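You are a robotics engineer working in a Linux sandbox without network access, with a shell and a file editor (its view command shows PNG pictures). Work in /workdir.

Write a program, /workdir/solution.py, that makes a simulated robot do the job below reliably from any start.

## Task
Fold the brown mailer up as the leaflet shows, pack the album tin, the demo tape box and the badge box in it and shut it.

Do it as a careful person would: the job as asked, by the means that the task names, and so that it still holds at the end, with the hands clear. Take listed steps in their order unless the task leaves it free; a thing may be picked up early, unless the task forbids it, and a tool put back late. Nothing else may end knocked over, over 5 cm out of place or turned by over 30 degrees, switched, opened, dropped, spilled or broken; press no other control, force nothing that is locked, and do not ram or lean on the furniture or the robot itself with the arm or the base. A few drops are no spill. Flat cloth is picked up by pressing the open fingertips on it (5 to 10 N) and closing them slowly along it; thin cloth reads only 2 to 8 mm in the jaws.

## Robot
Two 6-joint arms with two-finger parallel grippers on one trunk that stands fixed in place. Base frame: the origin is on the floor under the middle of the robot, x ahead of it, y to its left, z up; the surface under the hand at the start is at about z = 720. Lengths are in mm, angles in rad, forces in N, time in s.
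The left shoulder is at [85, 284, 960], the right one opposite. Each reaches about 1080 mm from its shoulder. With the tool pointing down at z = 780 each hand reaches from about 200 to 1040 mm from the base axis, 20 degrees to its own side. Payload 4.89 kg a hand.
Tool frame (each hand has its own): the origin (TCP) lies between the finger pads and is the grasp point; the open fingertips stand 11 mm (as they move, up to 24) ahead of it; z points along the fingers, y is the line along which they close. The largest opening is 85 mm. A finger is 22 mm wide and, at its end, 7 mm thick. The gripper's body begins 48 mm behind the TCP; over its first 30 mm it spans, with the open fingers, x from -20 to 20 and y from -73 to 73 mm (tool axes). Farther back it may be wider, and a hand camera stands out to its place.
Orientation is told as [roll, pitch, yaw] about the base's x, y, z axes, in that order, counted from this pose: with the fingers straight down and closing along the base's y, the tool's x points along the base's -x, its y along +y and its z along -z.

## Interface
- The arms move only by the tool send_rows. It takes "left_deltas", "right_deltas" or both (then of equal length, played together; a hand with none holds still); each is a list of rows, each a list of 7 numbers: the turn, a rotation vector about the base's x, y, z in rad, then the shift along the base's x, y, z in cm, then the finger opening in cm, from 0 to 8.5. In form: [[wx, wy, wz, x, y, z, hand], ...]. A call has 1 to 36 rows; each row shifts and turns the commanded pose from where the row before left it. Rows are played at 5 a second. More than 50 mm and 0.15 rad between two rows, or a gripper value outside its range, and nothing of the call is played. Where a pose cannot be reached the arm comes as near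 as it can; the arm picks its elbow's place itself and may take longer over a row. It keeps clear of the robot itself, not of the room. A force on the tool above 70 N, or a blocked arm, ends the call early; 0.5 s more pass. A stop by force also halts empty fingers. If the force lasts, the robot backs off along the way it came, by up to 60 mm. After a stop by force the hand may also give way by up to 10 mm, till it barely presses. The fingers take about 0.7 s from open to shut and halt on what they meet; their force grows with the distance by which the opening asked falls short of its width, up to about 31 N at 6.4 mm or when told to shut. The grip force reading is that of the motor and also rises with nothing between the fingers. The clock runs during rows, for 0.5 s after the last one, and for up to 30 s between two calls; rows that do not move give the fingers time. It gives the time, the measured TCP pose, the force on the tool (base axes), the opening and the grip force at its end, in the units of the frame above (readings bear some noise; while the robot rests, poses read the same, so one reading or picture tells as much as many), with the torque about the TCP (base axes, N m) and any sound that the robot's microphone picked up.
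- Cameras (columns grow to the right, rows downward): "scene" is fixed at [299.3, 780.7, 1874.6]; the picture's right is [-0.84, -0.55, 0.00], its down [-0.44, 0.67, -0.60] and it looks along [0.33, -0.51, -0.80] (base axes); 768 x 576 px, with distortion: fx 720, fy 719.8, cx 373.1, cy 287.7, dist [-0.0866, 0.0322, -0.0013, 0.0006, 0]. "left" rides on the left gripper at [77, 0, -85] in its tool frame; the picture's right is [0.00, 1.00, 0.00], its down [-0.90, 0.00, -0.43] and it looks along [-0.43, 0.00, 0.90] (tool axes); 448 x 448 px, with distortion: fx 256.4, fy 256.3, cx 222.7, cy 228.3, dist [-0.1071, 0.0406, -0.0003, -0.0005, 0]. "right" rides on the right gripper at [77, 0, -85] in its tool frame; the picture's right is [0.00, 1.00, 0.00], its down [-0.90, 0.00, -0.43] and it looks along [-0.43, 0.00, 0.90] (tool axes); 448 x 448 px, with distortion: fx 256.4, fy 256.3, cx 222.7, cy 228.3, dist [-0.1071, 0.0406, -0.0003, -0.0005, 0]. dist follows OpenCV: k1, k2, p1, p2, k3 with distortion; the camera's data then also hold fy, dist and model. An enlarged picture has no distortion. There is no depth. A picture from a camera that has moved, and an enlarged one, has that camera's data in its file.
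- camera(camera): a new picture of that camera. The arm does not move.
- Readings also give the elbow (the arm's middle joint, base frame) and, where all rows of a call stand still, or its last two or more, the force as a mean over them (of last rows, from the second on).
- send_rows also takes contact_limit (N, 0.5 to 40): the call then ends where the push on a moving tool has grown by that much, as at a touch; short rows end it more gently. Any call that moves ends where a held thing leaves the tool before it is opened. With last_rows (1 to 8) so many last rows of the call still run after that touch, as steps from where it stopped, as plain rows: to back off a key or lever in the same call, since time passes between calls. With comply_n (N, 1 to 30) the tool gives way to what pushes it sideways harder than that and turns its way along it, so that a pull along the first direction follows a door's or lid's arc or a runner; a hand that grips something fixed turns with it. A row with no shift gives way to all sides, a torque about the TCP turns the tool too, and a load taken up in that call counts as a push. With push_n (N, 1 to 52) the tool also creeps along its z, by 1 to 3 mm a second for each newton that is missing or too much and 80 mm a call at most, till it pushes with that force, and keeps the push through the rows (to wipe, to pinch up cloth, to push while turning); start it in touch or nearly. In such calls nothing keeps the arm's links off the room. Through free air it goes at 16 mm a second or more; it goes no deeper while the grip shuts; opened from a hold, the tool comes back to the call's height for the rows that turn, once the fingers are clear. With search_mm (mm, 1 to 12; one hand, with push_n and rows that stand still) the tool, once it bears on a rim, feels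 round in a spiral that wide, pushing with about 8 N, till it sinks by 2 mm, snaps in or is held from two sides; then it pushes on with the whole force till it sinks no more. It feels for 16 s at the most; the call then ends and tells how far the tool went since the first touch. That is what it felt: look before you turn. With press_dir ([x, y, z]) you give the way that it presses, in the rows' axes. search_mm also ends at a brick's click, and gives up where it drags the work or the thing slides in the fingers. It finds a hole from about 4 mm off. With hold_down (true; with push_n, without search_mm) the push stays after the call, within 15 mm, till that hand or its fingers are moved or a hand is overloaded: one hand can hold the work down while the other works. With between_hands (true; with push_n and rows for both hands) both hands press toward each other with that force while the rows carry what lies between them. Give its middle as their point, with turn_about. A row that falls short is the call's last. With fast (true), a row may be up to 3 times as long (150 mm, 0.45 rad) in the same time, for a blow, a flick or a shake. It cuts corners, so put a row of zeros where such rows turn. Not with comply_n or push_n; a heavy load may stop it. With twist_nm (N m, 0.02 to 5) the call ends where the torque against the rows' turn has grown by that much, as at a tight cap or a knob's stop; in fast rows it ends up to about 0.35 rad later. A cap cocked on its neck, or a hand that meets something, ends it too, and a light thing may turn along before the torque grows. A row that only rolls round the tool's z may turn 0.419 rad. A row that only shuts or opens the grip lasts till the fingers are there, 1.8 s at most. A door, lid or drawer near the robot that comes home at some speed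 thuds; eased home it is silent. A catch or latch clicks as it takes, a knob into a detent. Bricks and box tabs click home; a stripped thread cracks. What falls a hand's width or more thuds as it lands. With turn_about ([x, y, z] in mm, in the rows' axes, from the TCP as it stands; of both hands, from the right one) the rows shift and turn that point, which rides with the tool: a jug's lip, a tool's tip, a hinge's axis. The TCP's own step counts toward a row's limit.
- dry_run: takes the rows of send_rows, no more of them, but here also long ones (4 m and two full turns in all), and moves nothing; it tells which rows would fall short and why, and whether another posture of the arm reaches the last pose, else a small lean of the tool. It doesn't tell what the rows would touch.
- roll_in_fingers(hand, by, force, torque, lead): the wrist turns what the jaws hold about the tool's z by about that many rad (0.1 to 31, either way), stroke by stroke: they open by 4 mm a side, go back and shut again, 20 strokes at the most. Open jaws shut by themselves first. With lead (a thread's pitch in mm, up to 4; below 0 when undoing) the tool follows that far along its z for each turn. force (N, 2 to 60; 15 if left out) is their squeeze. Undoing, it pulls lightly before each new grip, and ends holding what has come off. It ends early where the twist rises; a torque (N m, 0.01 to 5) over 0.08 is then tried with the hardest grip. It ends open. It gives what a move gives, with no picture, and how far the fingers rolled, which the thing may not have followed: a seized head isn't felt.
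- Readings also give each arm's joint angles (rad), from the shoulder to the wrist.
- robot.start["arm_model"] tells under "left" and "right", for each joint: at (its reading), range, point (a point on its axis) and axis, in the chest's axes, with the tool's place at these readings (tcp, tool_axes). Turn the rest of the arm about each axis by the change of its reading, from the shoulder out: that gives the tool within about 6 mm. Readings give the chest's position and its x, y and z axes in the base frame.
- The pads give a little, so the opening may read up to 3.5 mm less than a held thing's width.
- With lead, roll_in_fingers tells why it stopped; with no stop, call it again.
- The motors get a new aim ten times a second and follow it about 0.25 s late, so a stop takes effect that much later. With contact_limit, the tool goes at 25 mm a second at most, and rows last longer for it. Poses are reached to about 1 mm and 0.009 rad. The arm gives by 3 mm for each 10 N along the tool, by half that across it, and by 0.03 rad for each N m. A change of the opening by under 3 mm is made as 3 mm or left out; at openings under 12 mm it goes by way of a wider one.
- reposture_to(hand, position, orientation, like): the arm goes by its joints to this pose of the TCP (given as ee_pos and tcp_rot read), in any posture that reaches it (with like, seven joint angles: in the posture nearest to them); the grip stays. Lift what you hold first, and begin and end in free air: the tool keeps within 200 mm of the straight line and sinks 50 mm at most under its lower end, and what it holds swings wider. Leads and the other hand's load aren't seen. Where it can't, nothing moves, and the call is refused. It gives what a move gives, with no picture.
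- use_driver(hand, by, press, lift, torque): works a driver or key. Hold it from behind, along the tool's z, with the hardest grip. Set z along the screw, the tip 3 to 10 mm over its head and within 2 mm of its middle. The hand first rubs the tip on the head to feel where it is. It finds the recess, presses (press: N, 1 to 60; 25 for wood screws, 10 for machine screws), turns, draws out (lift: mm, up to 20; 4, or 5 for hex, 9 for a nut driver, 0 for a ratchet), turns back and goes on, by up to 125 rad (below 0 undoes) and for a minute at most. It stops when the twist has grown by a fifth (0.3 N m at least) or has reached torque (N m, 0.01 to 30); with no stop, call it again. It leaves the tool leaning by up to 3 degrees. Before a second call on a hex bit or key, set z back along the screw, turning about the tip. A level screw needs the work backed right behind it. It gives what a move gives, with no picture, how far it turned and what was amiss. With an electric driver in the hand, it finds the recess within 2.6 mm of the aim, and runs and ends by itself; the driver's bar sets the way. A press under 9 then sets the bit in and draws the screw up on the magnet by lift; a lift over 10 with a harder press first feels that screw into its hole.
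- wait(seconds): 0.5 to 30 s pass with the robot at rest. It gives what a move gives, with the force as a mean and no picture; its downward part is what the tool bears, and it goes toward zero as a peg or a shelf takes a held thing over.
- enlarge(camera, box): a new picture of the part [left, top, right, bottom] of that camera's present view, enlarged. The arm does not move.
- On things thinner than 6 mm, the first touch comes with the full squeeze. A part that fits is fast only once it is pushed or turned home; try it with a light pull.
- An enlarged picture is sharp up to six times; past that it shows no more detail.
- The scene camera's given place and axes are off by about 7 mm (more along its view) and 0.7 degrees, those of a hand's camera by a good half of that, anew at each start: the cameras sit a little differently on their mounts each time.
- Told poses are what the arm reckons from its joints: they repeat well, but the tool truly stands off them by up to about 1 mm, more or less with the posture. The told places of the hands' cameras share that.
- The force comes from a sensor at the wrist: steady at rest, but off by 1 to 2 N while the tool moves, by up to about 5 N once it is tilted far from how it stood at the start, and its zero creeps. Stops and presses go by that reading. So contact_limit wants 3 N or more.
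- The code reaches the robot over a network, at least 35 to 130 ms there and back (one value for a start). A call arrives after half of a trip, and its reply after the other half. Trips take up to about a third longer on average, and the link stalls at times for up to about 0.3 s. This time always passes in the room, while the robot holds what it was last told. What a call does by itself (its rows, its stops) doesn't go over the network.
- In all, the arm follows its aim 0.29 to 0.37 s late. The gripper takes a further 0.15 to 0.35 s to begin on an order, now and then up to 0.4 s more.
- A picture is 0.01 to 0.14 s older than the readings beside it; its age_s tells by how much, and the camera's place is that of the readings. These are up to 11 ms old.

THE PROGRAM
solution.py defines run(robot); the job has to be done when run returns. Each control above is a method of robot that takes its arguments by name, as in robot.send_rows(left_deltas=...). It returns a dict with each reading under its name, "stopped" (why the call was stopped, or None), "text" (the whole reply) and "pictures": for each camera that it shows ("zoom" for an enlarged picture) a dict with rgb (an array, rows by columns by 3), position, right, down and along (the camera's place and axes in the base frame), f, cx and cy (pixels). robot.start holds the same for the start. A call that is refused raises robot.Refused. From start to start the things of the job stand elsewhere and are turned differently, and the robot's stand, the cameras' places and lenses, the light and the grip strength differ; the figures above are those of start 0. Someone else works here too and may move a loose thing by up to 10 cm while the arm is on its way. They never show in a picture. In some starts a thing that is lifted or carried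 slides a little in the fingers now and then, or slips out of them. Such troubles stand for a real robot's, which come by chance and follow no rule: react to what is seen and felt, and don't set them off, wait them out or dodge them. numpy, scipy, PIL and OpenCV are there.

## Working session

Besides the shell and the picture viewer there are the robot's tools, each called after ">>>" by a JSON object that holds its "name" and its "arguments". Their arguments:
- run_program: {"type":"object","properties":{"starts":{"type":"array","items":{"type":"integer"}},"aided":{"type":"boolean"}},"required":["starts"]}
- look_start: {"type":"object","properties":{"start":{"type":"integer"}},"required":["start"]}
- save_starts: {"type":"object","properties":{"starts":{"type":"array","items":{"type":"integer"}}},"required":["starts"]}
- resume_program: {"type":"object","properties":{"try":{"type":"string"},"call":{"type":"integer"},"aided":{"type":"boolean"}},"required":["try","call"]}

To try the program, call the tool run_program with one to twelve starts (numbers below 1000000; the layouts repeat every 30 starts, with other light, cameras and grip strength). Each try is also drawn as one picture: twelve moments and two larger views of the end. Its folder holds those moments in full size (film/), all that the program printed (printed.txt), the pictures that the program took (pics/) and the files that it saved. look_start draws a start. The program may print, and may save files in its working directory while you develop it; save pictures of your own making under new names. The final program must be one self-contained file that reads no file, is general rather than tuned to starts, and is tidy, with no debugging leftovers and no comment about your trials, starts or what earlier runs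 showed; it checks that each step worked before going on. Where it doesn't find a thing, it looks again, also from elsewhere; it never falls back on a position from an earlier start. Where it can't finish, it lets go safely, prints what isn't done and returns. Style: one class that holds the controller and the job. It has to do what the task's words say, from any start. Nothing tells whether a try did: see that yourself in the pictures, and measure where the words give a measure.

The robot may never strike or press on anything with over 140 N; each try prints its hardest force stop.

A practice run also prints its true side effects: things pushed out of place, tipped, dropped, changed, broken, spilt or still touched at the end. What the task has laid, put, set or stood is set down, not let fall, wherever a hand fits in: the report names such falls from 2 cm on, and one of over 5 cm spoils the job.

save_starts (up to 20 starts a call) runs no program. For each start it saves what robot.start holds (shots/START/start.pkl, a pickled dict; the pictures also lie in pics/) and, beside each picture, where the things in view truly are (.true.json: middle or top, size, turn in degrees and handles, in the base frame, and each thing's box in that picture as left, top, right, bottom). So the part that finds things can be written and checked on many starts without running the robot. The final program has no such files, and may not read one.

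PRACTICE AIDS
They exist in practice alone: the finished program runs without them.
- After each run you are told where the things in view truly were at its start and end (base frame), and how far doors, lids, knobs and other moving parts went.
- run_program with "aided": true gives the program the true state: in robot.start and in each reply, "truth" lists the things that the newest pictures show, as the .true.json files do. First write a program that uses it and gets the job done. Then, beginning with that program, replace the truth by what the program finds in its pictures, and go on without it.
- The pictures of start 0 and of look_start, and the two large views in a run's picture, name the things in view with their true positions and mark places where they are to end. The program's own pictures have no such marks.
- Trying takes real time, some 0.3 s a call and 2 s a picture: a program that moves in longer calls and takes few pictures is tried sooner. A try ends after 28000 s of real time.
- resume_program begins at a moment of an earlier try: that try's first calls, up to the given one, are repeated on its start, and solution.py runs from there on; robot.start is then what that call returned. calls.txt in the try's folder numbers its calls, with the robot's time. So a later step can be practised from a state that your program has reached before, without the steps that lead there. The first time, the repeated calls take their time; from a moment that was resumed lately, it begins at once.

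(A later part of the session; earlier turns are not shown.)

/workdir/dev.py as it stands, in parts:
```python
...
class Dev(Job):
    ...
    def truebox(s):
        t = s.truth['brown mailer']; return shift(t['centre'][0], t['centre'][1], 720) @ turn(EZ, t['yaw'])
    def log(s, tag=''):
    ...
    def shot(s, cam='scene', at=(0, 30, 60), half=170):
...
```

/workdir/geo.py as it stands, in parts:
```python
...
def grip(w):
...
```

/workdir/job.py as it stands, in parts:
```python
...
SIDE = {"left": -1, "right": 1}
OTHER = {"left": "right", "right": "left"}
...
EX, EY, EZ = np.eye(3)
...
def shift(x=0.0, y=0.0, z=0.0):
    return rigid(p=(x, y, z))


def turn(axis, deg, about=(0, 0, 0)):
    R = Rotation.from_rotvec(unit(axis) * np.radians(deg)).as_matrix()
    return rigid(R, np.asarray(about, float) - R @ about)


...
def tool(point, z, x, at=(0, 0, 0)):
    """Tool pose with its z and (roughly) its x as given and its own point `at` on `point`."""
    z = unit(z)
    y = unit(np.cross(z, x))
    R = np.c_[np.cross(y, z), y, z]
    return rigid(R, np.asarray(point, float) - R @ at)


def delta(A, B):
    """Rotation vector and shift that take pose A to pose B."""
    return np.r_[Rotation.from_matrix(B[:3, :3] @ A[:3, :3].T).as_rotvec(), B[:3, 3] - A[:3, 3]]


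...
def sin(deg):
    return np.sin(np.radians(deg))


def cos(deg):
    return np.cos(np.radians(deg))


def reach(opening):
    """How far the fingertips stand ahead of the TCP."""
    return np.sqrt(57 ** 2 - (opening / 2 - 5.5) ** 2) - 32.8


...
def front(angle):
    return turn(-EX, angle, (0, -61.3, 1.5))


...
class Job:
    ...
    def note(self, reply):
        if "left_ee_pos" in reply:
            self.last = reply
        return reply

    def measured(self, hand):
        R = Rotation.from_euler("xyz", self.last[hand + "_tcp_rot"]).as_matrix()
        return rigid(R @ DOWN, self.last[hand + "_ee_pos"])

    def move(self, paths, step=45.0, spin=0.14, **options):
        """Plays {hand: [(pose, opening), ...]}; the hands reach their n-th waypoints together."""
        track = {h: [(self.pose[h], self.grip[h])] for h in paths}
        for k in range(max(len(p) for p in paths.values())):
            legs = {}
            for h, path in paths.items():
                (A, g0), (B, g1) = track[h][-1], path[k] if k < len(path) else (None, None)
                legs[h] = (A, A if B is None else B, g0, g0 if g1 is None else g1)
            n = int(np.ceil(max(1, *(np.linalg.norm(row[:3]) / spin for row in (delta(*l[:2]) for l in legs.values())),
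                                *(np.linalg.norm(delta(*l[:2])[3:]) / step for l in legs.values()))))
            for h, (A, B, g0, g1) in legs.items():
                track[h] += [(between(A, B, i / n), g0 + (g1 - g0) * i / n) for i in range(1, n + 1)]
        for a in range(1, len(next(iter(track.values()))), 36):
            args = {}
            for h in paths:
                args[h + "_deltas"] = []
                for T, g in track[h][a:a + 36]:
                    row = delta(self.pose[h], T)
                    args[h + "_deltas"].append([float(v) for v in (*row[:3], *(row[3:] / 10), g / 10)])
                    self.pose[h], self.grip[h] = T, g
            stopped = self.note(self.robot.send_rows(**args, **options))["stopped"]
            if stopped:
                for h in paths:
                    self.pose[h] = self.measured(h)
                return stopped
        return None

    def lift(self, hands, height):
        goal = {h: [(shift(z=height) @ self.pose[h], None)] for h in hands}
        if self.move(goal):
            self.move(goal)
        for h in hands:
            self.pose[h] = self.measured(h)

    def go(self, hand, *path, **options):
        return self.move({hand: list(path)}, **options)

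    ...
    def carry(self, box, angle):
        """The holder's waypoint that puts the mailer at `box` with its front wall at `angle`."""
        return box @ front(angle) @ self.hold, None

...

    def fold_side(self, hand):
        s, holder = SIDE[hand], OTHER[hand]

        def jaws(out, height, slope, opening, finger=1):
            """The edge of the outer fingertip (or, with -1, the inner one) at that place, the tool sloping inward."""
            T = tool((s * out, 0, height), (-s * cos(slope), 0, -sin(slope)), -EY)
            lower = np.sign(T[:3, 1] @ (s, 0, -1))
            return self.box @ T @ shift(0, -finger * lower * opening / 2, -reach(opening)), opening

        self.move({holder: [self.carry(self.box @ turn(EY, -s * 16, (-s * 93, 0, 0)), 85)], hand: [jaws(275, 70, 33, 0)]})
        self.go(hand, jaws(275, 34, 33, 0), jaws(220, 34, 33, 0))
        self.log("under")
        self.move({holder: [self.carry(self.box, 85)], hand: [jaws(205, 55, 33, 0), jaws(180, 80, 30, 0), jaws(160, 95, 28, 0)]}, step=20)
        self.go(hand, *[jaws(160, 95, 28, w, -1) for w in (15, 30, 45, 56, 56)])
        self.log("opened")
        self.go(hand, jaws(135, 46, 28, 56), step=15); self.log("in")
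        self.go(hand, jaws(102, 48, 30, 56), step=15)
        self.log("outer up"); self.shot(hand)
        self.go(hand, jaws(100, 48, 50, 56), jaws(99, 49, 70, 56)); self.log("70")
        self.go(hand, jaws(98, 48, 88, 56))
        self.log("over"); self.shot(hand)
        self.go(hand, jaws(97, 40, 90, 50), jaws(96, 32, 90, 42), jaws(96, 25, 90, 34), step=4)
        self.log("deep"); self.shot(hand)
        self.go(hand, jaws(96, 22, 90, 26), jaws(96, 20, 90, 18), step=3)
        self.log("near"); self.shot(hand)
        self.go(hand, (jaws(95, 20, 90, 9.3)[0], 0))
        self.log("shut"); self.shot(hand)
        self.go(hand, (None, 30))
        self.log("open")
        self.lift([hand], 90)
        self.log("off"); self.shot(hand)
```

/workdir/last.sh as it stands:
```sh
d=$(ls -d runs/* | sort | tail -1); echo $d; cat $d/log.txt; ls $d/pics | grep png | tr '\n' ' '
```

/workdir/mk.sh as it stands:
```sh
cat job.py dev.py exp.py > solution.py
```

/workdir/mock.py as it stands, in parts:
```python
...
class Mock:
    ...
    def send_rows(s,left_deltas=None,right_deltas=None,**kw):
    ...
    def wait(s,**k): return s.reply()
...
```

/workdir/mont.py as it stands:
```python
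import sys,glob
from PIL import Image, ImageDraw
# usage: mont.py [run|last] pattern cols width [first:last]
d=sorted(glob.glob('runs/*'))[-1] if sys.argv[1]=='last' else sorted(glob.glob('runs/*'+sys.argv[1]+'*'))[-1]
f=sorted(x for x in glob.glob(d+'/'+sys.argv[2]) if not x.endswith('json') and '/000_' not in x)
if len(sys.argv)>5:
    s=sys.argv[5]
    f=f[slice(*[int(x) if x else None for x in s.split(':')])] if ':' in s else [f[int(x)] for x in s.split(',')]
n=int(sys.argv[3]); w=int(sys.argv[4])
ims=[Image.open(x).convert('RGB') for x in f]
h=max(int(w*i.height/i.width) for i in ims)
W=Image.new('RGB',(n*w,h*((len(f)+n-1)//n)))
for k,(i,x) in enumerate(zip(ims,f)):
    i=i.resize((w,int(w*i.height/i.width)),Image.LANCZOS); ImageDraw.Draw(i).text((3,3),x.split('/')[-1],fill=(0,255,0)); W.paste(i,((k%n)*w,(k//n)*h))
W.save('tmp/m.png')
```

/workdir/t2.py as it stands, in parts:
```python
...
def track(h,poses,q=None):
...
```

View /workdir/tmp/m.png

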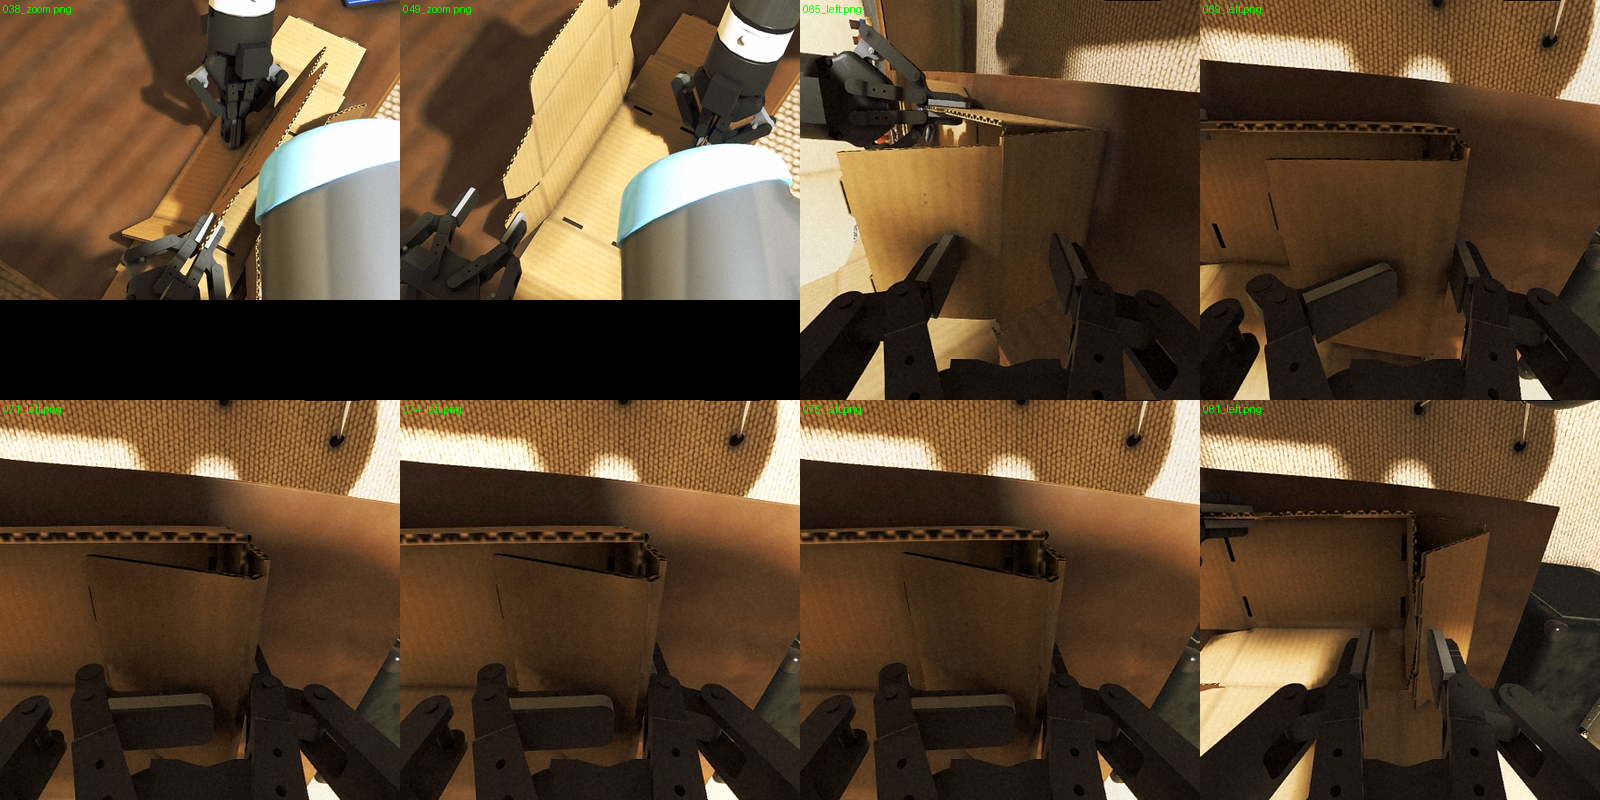

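```bash
cd /workdir
cat geo.py; cat mock.py; cat util.py; cat t2.py
```

```text
import numpy as np, cv2, pickle
from scipy.spatial.transform import Rotation as Rot
from base import rot, frame, unit, R0
AM = pickle.load(open('shots/0/start.pkl','rb'))['arm_model']
def H(R=np.eye(3), p=(0,0,0)):
    T=np.eye(4); T[:3,:3]=R; T[:3,3]=p; return T
def hinge(p, ax, deg):
    R=rot(ax,deg); p=np.array(p,float); return H(R,p-R@p)
EAR=[(90,2.5),(142,2.5),(147,7),(147,53),(122,66.5),(90,69)]
WING=[(82.2,2),(92,3),(103,6.5),(113,13),(123,22),(135,35),(145.8,52),(145.8,90),(82.2,114)]
def panels(a):
    """a: dict of crease angles -> {name:(T,poly)} in the mailer frame"""
    g=lambda k:a.get(k,0); I=np.eye(4); o={}
    rect=lambda x0,x1,y0,y1:[(x0,y0),(x1,y0),(x1,y1),(x0,y1)]
    o['base']=(I,rect(-93.2,93.2,-61.3,61.3))
    F=hinge([0,-61.3,1.5],[-1,0,0],g('F')); B=hinge([0,61.3,1.5],[1,0,0],g('B'))
    o['F']=(F,rect(-90,90,-132.7,-61.3)); o['B']=(B,rect(-90,90,61.3,133.6))
    L=B@hinge([0,133.6,1.5],[1,0,0],g('lid')); o['lid']=(L,rect(-82.2,82.2,133.6,254))
    o['tk']=(L@hinge([0,254,1.5],[1,0,0],g('tk')),[(-77,254),(77,254),(77,300),(71,315),(56,321),(-56,321),(-71,315),(-77,300)])
    for s,n in ((-1,'l'),(1,'r')):
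        ax=[0,-s,0]; N=n.upper()
        o[n+'fe']=(F@hinge([90*s,0,1.5],ax,g(n+'fe')),[(s*x,-61.3-y) for x,y in EAR])
        o[n+'be']=(B@hinge([90*s,0,1.5],ax,g(n+'be')),[(s*x,61.3+y) for x,y in EAR])
        o[n+'w']=(L@hinge([82.2*s,0,1.5],ax,g(n+'w')),[(s*x,133.6+y) for x,y in WING])
        O=hinge([93.2*s,0,1.5],ax,g(N+'o')); o[N+'o']=(O,rect(93.2*s,166.4*s,-62,62))
        T=O@hinge([166.4*s,0,1.5],ax,g(N+'t')); o[N+'t']=(T,rect(166.4*s,172.7*s,-58,58))
        o[N+'i']=(T@hinge([172.7*s,0,1.5],ax,g(N+'i')),[(172.7*s,-58),(245*s,-55.5),(245*s,55.5),(172.7*s,58)])
    return o
_c={}
def cloud(n,poly):
    if n not in _c:
        P=np.array(poly,np.float32); lo,hi=P.min(0),P.max(0)
        pts=[(x,y) for x in np.arange(lo[0],hi[0],5) for y in np.arange(lo[1],hi[1],5) if cv2.pointPolygonTest(P,(float(x),float(y)),False)>=0]
        for p,q in zip(P,np.roll(P,-1,0)):
            pts+=list(np.linspace(p,q,int(np.linalg.norm(q-p)/2)+2))
        _c[n]=np.c_[np.array(pts),np.full(len(pts),1.5),np.ones(len(pts))]
    return _c[n]
def tip(w): return 24.2-(57-np.sqrt(57**2-(w/2-5.5)**2))
def bx(x0,x1,y0,y1,z0,z1): return (H(p=[(x0+x1)/2,(y0+y1)/2,(z0+z1)/2]),np.abs([(x1-x0)/2,(y1-y0)/2,(z1-z0)/2]))
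def link(a,b,r,hx):
    d=np.array([0,b[0]-a[0],b[1]-a[1]]); return (H(frame(d,np.cross(d,[1,0,0])),[0,(a[0]+b[0])/2,(a[1]+b[1])/2]),np.array([hx,r,np.linalg.norm(d)/2+r*.7]))
def grip(w):
    t=tip(w); h=w/2; o={}
    for s,n in ((1,'+'),(-1,'-')):
        o['pad'+n]=bx(-11,11,s*h,s*(h+7),t-37.5,t); o['back'+n]=bx(-8,8,s*(h+7),s*(h+11),t-37,t-6)
        o['knu'+n]=bx(-14,14,s*(h+2),s*(h+27),t-50,t-37.5)
        e=(s*np.interp(w,[0,40,85],[53,58,60]),np.interp(w,[0,40,85],[-62,-73,-85]))
        o['cpl'+n]=link((s*(h+22),t-45),e,7,14); o['inn'+n]=link((s*(h+9),t-43),(s*12.7,-78),6.5,19.5)
    o['palm']=bx(-20,20,-28,28,-80,-45)
    for k in range(3): o[f'body{k}']=(H(rot([0,0,1],30*k),[0,0,-140]),np.array([27.5,27.5,62]))
    o['body']=bx(-38,38,-15,15,-200,-80); o['bodyy']=bx(-15,15,-38,38,-200,-80)
    o['blk']=bx(-50,-30,-12,12,-122,-70); o['cam']=bx(60,98,-15,15,-112,-78); o['stalk']=bx(30,70,-6,6,-125,-100)
    return o
def boxdist(T,hs,P):
    q=np.abs((P[:,:3]-T[:3,3])@T[:3,:3])-hs
    return (np.linalg.norm(np.maximum(q,0),axis=1)+np.minimum(q.max(1),0)).min()
CORN=np.array([[x,y,z] for x in(-1,1) for y in(-1,1) for z in(-1,1)])
def corners(T,hs): return (CORN*hs)@T[:3,:3].T+T[:3,3]
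def clear(p,R,w,ang,Tm=np.eye(4),lim=8):
    """clearance of the gripper (pose in the table frame) to each panel"""
    G={k:(H(R,p)@T,hs) for k,(T,hs) in grip(w).items()}; out={}
    for n,(T,poly) in panels(ang).items():
        P=cloud(n,poly)@(Tm@T).T
        d,k=min((boxdist(Tb,hs,P)-1.5,k) for k,(Tb,hs) in G.items())
        if d<lim: out[n]=(round(float(d),1),k)
    d,k=min((corners(*v)[:,2].min(),k) for k,v in G.items())
    if d<lim: out['table']=(round(float(d),1),k)
    return out
def gripgap(a,b):
    Ga=[(H(a[1],a[0])@T,hs) for T,hs in grip(a[2]).values()]
    g=np.array([[x,y,z] for x in(-1,0,1) for y in(-1,0,1) for z in(-1,-.5,0,.5,1)])
    P=np.vstack([(g*hs)@(H(b[1],b[0])@T)[:3,:3].T+(H(b[1],b[0])@T)[:3,3] for T,hs in grip(b[2]).values()])
    return min(boxdist(T,hs,P) for T,hs in Ga)
def fk(h,q):
    m=AM[h]; T=np.eye(4); pts=[]; ax=[]
    for i in (0,1,3,4,5,6):
        p=np.array(m['point'][i])+[0,0,960]; a=np.array(m['axis'][i])
        pts.append((T@np.r_[p,1])[:3]); ax.append(T[:3,:3]@a)
        T=T@hinge(p,a,np.degrees(q[len(pts)-1]-m['at'][i]))
    return T@H(np.array(m['tool_axes']).T,np.array(m['tcp'])+[0,0,960]),np.array(pts),np.array(ax)
def q0(h): return np.array([AM[h]['at'][i] for i in (0,1,3,4,5,6)])
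def ik(h,p,R,q=None):
    q=q0(h) if q is None else q.copy(); rg=np.array([AM[h]['range'][i] for i in (0,1,3,4,5,6)])
    for it in range(60):
        T,pts,ax=fk(h,q); e=np.r_[(p-T[:3,3])/300,Rot.from_matrix(R@T[:3,:3].T).as_rotvec()]
        if np.linalg.norm(e)<1e-3: break
        J=np.r_[np.cross(ax,T[:3,3]-pts).T/300,ax.T]
        d=np.linalg.solve(J.T@J+1e-3*np.eye(6),J.T@e); q=np.clip(q+d*min(1,.4/np.abs(d).max()),rg[:,0],rg[:,1])
    return q,np.linalg.norm(e)*300
def caps(h,q):
    T,pts,ax=fk(h,q); z=T[:3,2]; w2=T[:3,3]-242*z; n=ax[1]*(1 if h=='left' else -1)
    return [(pts[2],pts[3],45),(pts[3]+n*30,pts[4],48),(pts[4]-unit(w2-pts[4])*45,w2+unit(w2-pts[4])*0,46),(w2-z*50,T[:3,3]-120*z,44)]
def armgap(ql,qr):
    o=1e9; t=np.linspace(0,1,12)[:,None]
    for a,b,r in caps('left',ql):
        for c,d,s in caps('right',qr):
            o=min(o,np.linalg.norm((a+(b-a)*t)[:,None]-(c+(d-c)*t)[None],axis=2).min()-r-s)
    return o
def draw(ang,hands,Tm=np.eye(4),view=(-60,25),size=420,scale=0.85,at=(0,20,80)):
    az,el=np.radians(view); d=np.array([np.cos(az)*np.cos(el),np.sin(az)*np.cos(el),np.sin(el)])
    r=unit(np.cross([0,0,1],d)); u=np.cross(d,r); V=np.array([r,-u,d])
    img=np.full((size,size,3),255,np.uint8); zb=np.full((size,size),-1e9); Y,X=np.mgrid[:size,:size]
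    def face(P,col):
        q=(P-at)@V.T*scale; q[:,:2]+=size/2; n=np.cross(q[1]-q[0],q[2]-q[0])
        if np.linalg.norm(n)<1e-6: return
        n=unit(n); m=np.zeros((size,size),np.uint8); I=np.round(q[:,:2]).astype(np.int32); cv2.fillPoly(m,[I],1); cv2.polylines(m,[I],True,2)
        ys,xs=np.nonzero(m)
        z=np.clip(q[0,2]-(n[0]*(xs-q[0,0])+n[1]*(ys-q[0,1]))/(n[2] if abs(n[2])>1e-3 else 1e-3),q[:,2].min(),q[:,2].max())
        k=z>zb[ys,xs]; ys,xs=ys[k],xs[k]; zb[ys,xs]=z[k]
        img[ys,xs]=(np.array(col)*(.55+.45*abs(n[2]))*np.where(m[ys,xs]==2,.5,1)[:,None]).astype(np.uint8)
    for n,(T,poly) in panels(ang).items():
        face((np.c_[np.array(poly),np.full(len(poly),1.5),np.ones(len(poly))]@(Tm@T).T)[:,:3],(235,185,110))
    for (p,R,w),col in zip(hands,((120,160,255),(130,230,130))):
        for T,hs in grip(w).values():
            C=corners(H(R,p)@T,hs)
            for f in ((0,1,3,2),(4,5,7,6),(0,1,5,4),(2,3,7,6),(0,2,6,4),(1,3,7,5)): face(C[list(f)],col)
    return img
"""offline check of solution.py: IK, joint limits, arm gap, table clearance"""
import sys,pickle,json,glob,numpy as np,importlib.util
import geo
from scipy.spatial.transform import Rotation as Rot
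class Mock:
    class Refused(Exception): pass
    def __init__(s,n):
        s.start=pickle.load(open(f'shots/{n}/start.pkl','rb')); t=json.load(open(f'shots/{n}/pics/000_scene.true.json'))
        s.start['truth']=t if isinstance(t,list) else t.get('things',t)
        s.r={k:v for k,v in s.start.items() if k!='truth'}; s.t=0; s.n=0
        s.T={h:geo.H(Rot.from_euler('xyz',s.r[h+'_tcp_rot']).as_matrix()@geo.R0,s.r[h+'_ee_pos']) for h in('left','right')}
        s.q={h:np.array(s.r[h+'_joint angles'])[[0,1,3,4,5,6]] for h in s.T}; s.w={h:85 for h in s.T}; s.stat={}
    def send_rows(s,left_deltas=None,right_deltas=None,**kw):
        D={h:d for h,d in(('left',left_deltas),('right',right_deltas)) if d}; s.n+=1
        st=s.stat
        def lo(k,v): st[k]=min(st.get(k,1e9),v)
        for i in range(len(next(iter(D.values())))):
            for h,d in D.items():
                r=np.array(d[i]); assert np.linalg.norm(r[:3])<=.15 and np.linalg.norm(r[3:6])<=5 and -1e-9<=r[6]<=8.5+1e-9,r
                T=s.T[h]; T[:3,:3]=Rot.from_rotvec(r[:3]).as_matrix()@T[:3,:3]; T[:3,3]+=r[3:6]*10; s.w[h]=r[6]*10
                q,e=geo.ik(h,T[:3,3],T[:3,:3],s.q[h]); H=h[0].upper()
                lo(H+'err',-e); lo(H+'dq',-np.abs(q-s.q[h]).max()*100); s.q[h]=q
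                lo(H+'j7',np.degrees(3.05-abs(q[5]))); lo(H+'sing',np.degrees(np.arcsin(abs(np.sin(q[4]))))); lo(H+'elb',np.degrees(abs(q[2])))
                C=np.vstack([geo.corners(T@a,b) for a,b in geo.grip(s.w[h]).values()]); C=C[C[:,0]>520]
                if len(C): lo(H+'z',C[:,2].min()-720)
                lo(H+'armz',min(min(a[2],b[2])-r_ for a,b,r_ in geo.caps(h,q))-720)
            lo('arm',geo.armgap(s.q['left'],s.q['right']))
            if np.linalg.norm(s.T['left'][:3,3]-s.T['right'][:3,3])<350:
                lo('grip',geo.gripgap(*[(s.T[h][:3,3],s.T[h][:3,:3],s.w[h]) for h in s.T]))
            s.t+=.2
        s.t+=.6; return s.reply()
    def reply(s):
        for h,T in s.T.items():
            s.r[h+'_ee_pos']=list(T[:3,3]); s.r[h+'_tcp_rot']=list(Rot.from_matrix(T[:3,:3]@geo.R0).as_euler('xyz')); s.r[h+'_width']=max(2,s.w[h])
        s.r.update(t=s.t,stopped=None,text=''); return dict(s.r)
    def wait(s,**k): return s.reply()
    def camera(s,**k): return s.reply()
    def enlarge(s,**k): return s.reply()
LIM=dict(err=-2,dq=-30,j7=15,sing=20,elb=25,z=10,armz=25,arm=25,grip=20)
sp=importlib.util.spec_from_file_location('sol','solution.py'); m=importlib.util.module_from_spec(sp); sp.loader.exec_module(m)
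R=Mock(int(sys.argv[1]) if len(sys.argv)>1 else 0)
def log(j,tag=''):
    print(f'{tag:12s} t{R.t:.0f}',' '.join(f'{k}={v:.0f}' for k,v in R.stat.items() if v<LIM[k.lstrip('LR')])); R.stat={}
m.Dev.log=log; m.Dev.shot=lambda *a,**k:None
m.run(R)
import numpy as np, json, cv2
from PIL import Image
def load(path):
    c=json.load(open(path.replace('.png','.json')))
    c={k:(np.array(v) if isinstance(v,list) else v) for k,v in c.items()}
    c['rgb']=np.array(Image.open(path).convert('RGB'))
    return c
def K(c): return np.array([[c['f'],0,c['cx']],[0,c.get('fy',c['f']),c['cy']],[0,0,1.]])
def D(c): return np.array(c.get('dist',[0,0,0,0,0]),float)
def Rm(c): return np.array([c['right'],c['down'],c['along']],float)
def back(c,uv,z=720):
    uv=np.array(uv,float).reshape(-1,1,2)
    n=cv2.undistortPoints(uv,K(c),D(c)).reshape(-1,2)
    d=np.c_[n,np.ones(len(n))]@Rm(c)
    p=np.array(c['position'],float)
    return p+d*((z-p[2])/d[:,2])[:,None]
def proj(c,P):
    q=(np.array(P,float).reshape(-1,3)-np.array(c['position']))@Rm(c).T
    x,y=q[:,0]/q[:,2],q[:,1]/q[:,2]
    k1,k2,p1,p2,k3=D(c)
    r2=x*x+y*y; g=1+k1*r2+k2*r2*r2+k3*r2**3
    xd=x*g+2*p1*x*y+p2*(r2+2*x*x); yd=y*g+p1*(r2+2*y*y)+2*p2*x*y
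    return np.c_[c['f']*xd+c['cx'],c.get('fy',c['f'])*yd+c['cy']]
def ortho(c,o,ex,ey,xr,yr,res=1.0,z=None):
    xs=np.arange(xr[0],xr[1],res); ys=np.arange(yr[1],yr[0],-res)
    X,Y=np.meshgrid(xs,ys)
    P=np.array(o,float)+X[...,None]*np.array(ex)+Y[...,None]*np.array(ey)
    uv=proj(c,P.reshape(-1,3)).reshape(X.shape+(2,)).astype(np.float32)
    return cv2.remap(c['rgb'],uv[...,0],uv[...,1],cv2.INTER_CUBIC)
import geo, numpy as np
from job import *
def track(h,poses,q=None):
    q=geo.q0(h) if q is None else q
    cur=geo.fk(h,q)[0]; out=[]
    for T in poses:
        n=int(max(np.linalg.norm(delta(cur,T)[:3])/.14,np.linalg.norm(delta(cur,T)[3:])/45))+1
        for i in range(1,n+1):
            P=between(cur,T,i/n); q2,e=geo.ik(h,P[:3,3],P[:3,:3],q); out.append((e,np.abs(q2-q).max(),*q2)); q=q2
        cur=T
    o=np.array(out)
    return f"err {o[:,0].max():.0f} dq {o[:,1].max():.2f} elb {np.degrees(np.abs(o[:,4]).min()):.0f} sing {np.degrees(np.arcsin(np.abs(np.sin(o[:,6])).min())):.0f} j7 {np.degrees(o[:,7].min()):.0f}..{np.degrees(o[:,7].max()):.0f}"
if __name__=='__main__':
  for xc,yc in ((610,260),(690,260),(690,330),(650,200)):
    box=shift(xc,yc,720)@turn(EZ,-90)
    rolled=lambda d: box@turn(EY,d,(147,0,0))
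    for sl in (-25,-10,0,8):
        wing=tool((-124,205,1.5),(cos(sl),-sin(sl),0),-EY)
        way=[(np.interp(a,(10,80),(22,0)),a,np.interp(a,(80,150),(0,-62))) for a in range(0,171,10)]
        P=[box@tool((-30,36,130),-EZ,-EY),rolled(22)@wing@shift(z=-70)]+[rolled(r)@lid(a,b)@wing for r,a,b in way]+[box@lid(85,40)@wing]
        print(xc,yc,sl,track('left',P))
```

View /workdir/runs/019_start0/film.png

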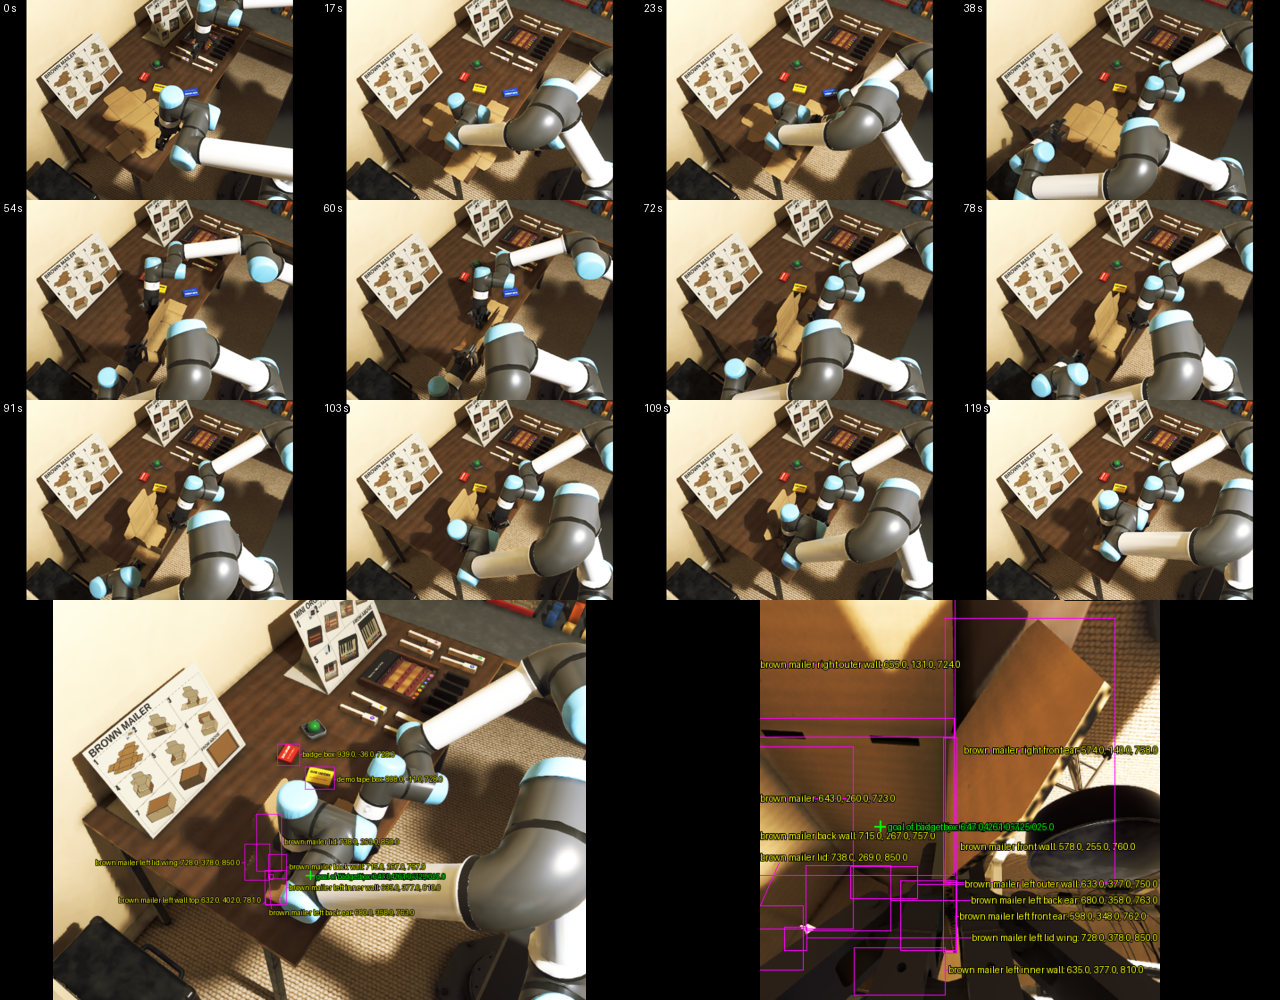

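```bash
cd /workdir && python3 - <<'E'
import re
s=open('job.py').read()
old=s[s.index("        for a in range(1, len(next(iter(track.values()))), 36):"):s.index("    def lift(self")]
new='''        count = len(next(iter(track.values())))
        for a in range(1, count, 36):
            args = {}
            for h in paths:
                args[h + "_deltas"] = []
                for T, g in track[h][a:a + 36]:
                    row = delta(self.pose[h], T)
                    args[h + "_deltas"].append([float(v) for v in (*row[:3], *(row[3:] / 10), g / 10)])
                    self.pose[h], self.grip[h] = T, g
            stopped = self.note(self.robot.send_rows(**args, **options))["stopped"]
            if stopped:
                for h in paths:
                    self.pose[h] = self.measured(h)
                row = re.search(r"row (\\d+)", stopped)
                if "left the tool" in stopped and row and resumes:
                    rest = min(a + int(row.group(1)) - 1, count - 1)
                    return self.move({h: track[h][rest:] for h in paths}, step * 1.01, spin * 1.01, resumes - 1, **options)
                return stopped
        return None

'''
s=s.replace(old,new).replace("def move(self, paths, step=45.0, spin=0.14, **options):","def move(self, paths, step=45.0, spin=0.14, resumes=5, **options):").replace("import numpy as np\n","import re\n\nimport numpy as np\n",1)
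old=s[s.index("    def fold_side(self"):]
new='''    def fold_side(self, hand):
        s, holder = SIDE[hand], OTHER[hand]

        def jaws(out, height, slope, opening):
            """The edge of the fingertip that works the inner wall at that place, the tool sloping inward."""
            T = tool((s * out, 0, height), (-s * cos(slope), 0, -sin(slope)), -EY)
            upper = np.sign(T[:3, 1] @ (-s, 0, 1))
            return self.box @ T @ shift(0, -upper * opening / 2, -reach(opening)), opening

        def wedge(bend):
            """One fingertip on the outer wall and one on the inner wall, which is bent over by `bend`."""
            depth = np.interp(bend, (0, 80, 180), (32, 48, 52))
            inner = np.array([93.2, 74.7]) + 6.3 * np.array([-sin(bend / 2), cos(bend / 2)])
            inner += np.interp(bend, (0, 80, 180), (46, 46, 52)) * np.array([-sin(bend), cos(bend)]) + 1.5 * np.array([cos(bend), sin(bend)])
            span = inner - (94.2, 74.7 - depth)
            return jaws(*inner, max(14, np.degrees(np.arctan2(-span[0], span[1]))), min(85, np.linalg.norm(span)))

        self.move({holder: [self.carry(self.box @ turn(EY, -s * 16, (-s * 93, 0, 0)), 85)], hand: [jaws(275, 70, 33, 0)]})
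        self.go(hand, jaws(275, 34, 33, 0), jaws(220, 34, 33, 0))
        self.log("under")
        self.move({holder: [self.carry(self.box, 85)], hand: [jaws(205, 55, 33, 0), jaws(175, 90, 24, 0), jaws(140, 118, 16, 0)]}, step=20)
        self.go(hand, *[jaws(140, 118, 16, w) for w in (20, 40, 60, 85, 85)])
        self.log("opened")
        for a in (0, 30, 60, 90, 120, 150):
            self.go(hand, *[wedge(a + b) for b in (6, 12, 18, 24, 30)], step=15)
            self.log(f"bend {a + 30}"); self.shot(hand)
        self.go(hand, (None, 0))
        self.log("shut"); self.shot(hand)
        self.go(hand, (None, 30))
        self.log("open")
        self.lift([hand], 90)
        self.log("off"); self.shot(hand)
'''
s=s.replace(old,new)
open('job.py','w').write(s)
E
cat > exp.py <<'E'


def run(robot):
    j = Dev(robot)
    j.box = shift(643, 260, 720) @ turn(EZ, -85)
    j.note(robot.wait(seconds=0.5)); j.box = j.truebox()
    j.hold = np.linalg.inv(j.box @ front(85)) @ j.pose['right']; j.grip['right'] = 0; j.grip['left'] = 0
    j.fold_side('left')
E
sh mk.sh; sed -n 40,50p runs/019_start0/calls.txt | cut -c1-150
```

```text
40 78.0 s send_rows
41 82.6 s send_rows
42 84.5 s send_rows
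43 89.2 s send_rows
44 91.2 s send_rows
45 92.5 s send_rows
46 93.8 s send_rows
47 95.7 s send_rows
48 97.5 s send_rows
49 99.0 s send_rows
50 100.3 s send_rows
```

>>> {"name": "resume_program", "arguments": {"try": "019_start0", "call": 44, "aided": true}}

```text
start 0: the program ran to its end; ended at 118 s after 23 calls; force stops 0; side effects: band box front is still touched; picture: runs/020_start0/film.png
truly, at the start (base frame, mm): brown mailer middle [718.0, 236.0, 721.0], turned -103.0 degrees; album tin middle [639.0, -85.0, 728.0], turned 43.0 degrees; brown mailer inside top [721.0, 235.0, 723.0], turned -103.0 degrees; demo tape box middle [808.0, -11.0, 728.0], turned -162.0 degrees; badge box middle [939.0, -36.0, 728.0], turned -79.0 degrees; brown mailer left front ear middle [651.0, 373.0, 721.0], turned to -0.0 degrees (shut 90.0, open 0.0); red-dot key middle [678.0, -305.0, 730.0], turned -87.0 degrees; brown mailer front wall middle [623.0, 259.0, 721.0], turned to 0.0 degrees (shut 90.0, open 0.0); brown mailer right inner wall middle [669.0, 33.0, 721.0], turned to 0.0 degrees (shut 90.0, open 0.0); black-dot key middle [673.0, -370.0, 730.0], turned -92.0 degrees; brown mailer right wall top middle [678.0, 71.0, 721.0], turned to 0.0 degrees (shut 90.0, open 0.0); brown mailer left outer wall middle [748.0, 362.0, 721.0], turned to 0.0 degrees (shut 90.0, open 0.0); purple-dot key middle [848.0, -305.0, 730.0], turned -88.0 degrees; brown mailer right front ear middle [596.0, 144.0, 721.0], turned to -0.0 degrees (shut 90.0, open 0.0); brown mailer left wall top middle [757.0, 401.0, 721.0], turned to 0.0 degrees (shut 90.0, open 0.0); brown mailer left inner wall middle [766.0, 439.0, 721.0], turned to 0.0 degrees (shut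 90.0, open 0.0)
truly, at the end (base frame, mm): brown mailer middle [642.0, 256.0, 722.0], turned -85.0 degrees; brown mailer inside top [646.0, 257.0, 723.0], turned -85.0 degrees; demo tape box middle [808.0, -11.0, 728.0], turned -162.0 degrees; badge box middle [939.0, -36.0, 728.0], turned -79.0 degrees; brown mailer front wall middle [578.0, 250.0, 759.0], turned to 84.1 degrees (shut 90.0, open 0.0); brown mailer left inner wall middle [633.0, 366.0, 805.0], turned to 64.8 degrees (shut 90.0, open 0.0); brown mailer right front ear middle [574.0, 136.0, 756.0], turned to -30.8 degrees (shut 90.0, open 0.0); brown mailer left wall top middle [630.0, 396.0, 782.0], turned to 30.9 degrees (shut 90.0, open 0.0); brown mailer left lid wing middle [719.0, 373.0, 852.0], turned to -0.3 degrees (shut 90.0, open 0.0); brown mailer left front ear middle [597.0, 344.0, 760.0], turned to 87.4 degrees (shut 90.0, open 0.0); brown mailer left back ear middle [676.0, 353.0, 762.0], turned to 82.5 degrees (shut 90.0, open 0.0); brown mailer left outer wall middle [632.0, 372.0, 750.0], turned to 50.6 degrees (shut 90.0, open 0.0); brown mailer right outer wall middle [654.0, 127.0, 722.0], turned to 0.5 degrees (shut 90.0, open 0.0); brown mailer lid middle [729.0, 264.0, 852.0], turned to 5.3 degrees (shut 90.0, open 0.0); brown mailer back wall middle [712.0, 263.0, 757.0], turned to 76.9 degrees (shut 90.0, open 0.0); brown mailer right back ear middle [729.0, 147.0, 754.0], turned to -13.6 degrees (shut 90.0, open 0.0)
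truly, parts that move: brown mailer left front ear turns from 90 (shut) to 0 (open) degrees: -0 at the start, -46.8 to 169.5 on the way, 87.4 at the end; brown mailer front wall turns from 90 (shut) to 0 (open) degrees: 0 at the start, -0.2 to 153.2 on the way, 84.1 at the end; brown mailer right inner wall turns from 90 (shut) to 0 (open) degrees: 0 at the start, -0.1 to 4.4 on the way, 2.1 at the end; brown mailer right wall top turns from 90 (shut) to 0 (open) degrees: 0 at the start, -0.1 to 4.9 on the way, 1 at the end; brown mailer left outer wall turns from 90 (shut) to 0 (open) degrees: 0 at the start, 0 to 91.1 on the way, 50.6 at the end; brown mailer right front ear turns from 90 (shut) to 0 (open) degrees: -0 at the start, -46.8 to -0 on the way, -30.8 at the end; brown mailer left wall top turns from 90 (shut) to 0 (open) degrees: 0 at the start, 0 to 62.2 on the way, 30.9 at the end; brown mailer left inner wall turns from 90 (shut) to 0 (open) degrees: 0 at the start, 0 to 115.9 on the way, 64.8 at the end
```

```bash
cd /workdir && sh last.sh; python3 mont.py last 'pics/*left.png' 5 320
```

```text
runs/020_start0
#3 under t95 RF[-1,-0,4] Rerr3 M[7,0,28],-85,12 F=86 rfe=-30 Ro=7 Rt=3 lfe=87 B=74 rbe=-14 Ri=2
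#5 opened t99 M[1,1,3],-85,1 Lt=5 Li=5 F=84 Lo=66 lbe=82 Ro=0 Rt=1
#6 bend 30 t101 LF[-3,-0,1] RF[3,-0,1] M[1,1,3],-85,1 Lt=15 Li=13 Lo=91 lfe=96 lbe=92 lid=5
#8 bend 60 t103 LF[-2,-1,2] RF[3,0,1] M[1,1,3],-85,1 Lt=42 lfe=99 lbe=96
#10 bend 90 t105 LF[-3,-1,3] M[1,1,3],-85,1 Lt=62 Li=23 lfe=95 lbe=100
#12 bend 120 t107 LF[-0,0,2] M[1,1,3],-85,1 Lt=45 Li=75 lfe=90 lbe=94
#14 bend 150 t110 LF[4,-4,20] Lerr8 Lw38.8 RF[1,1,-2] M[1,1,2],-85,0 Li=106 Lt=34 Lo=89 lbe=89
#16 bend 180 t112 LF[19,-7,29] Lerr14 Lw28.6 RF[-8,4,-2] Rerr2 M[-2,1,3],-85,1 Li=116 Lt=38 B=75
#18 shut t113 LF[18,-5,27] Lerr13 Lw27.2 RF[-8,4,-2] Rerr3 M[-2,1,3],-85,1 Li=115 Lt=41
#20 open t116 LF[7,-2,6] Lerr17 Lw33.7 RF[-5,1,0] Rerr2 M[-1,1,2],-85,1 Li=110 Lt=37 B=77
   STOP stopped in row 2 (left hand): the held thing left the tool; the commanded pose is now the measured one
#22 off t118 M[-0,0,2],-85,0 Li=65 Lt=31 lfe=87 lbe=82 Lo=51
066_left.png 069_left.png 071_left.png 073_left.png 076_left.png 078_left.png 080_left.png 085_left.png 
```

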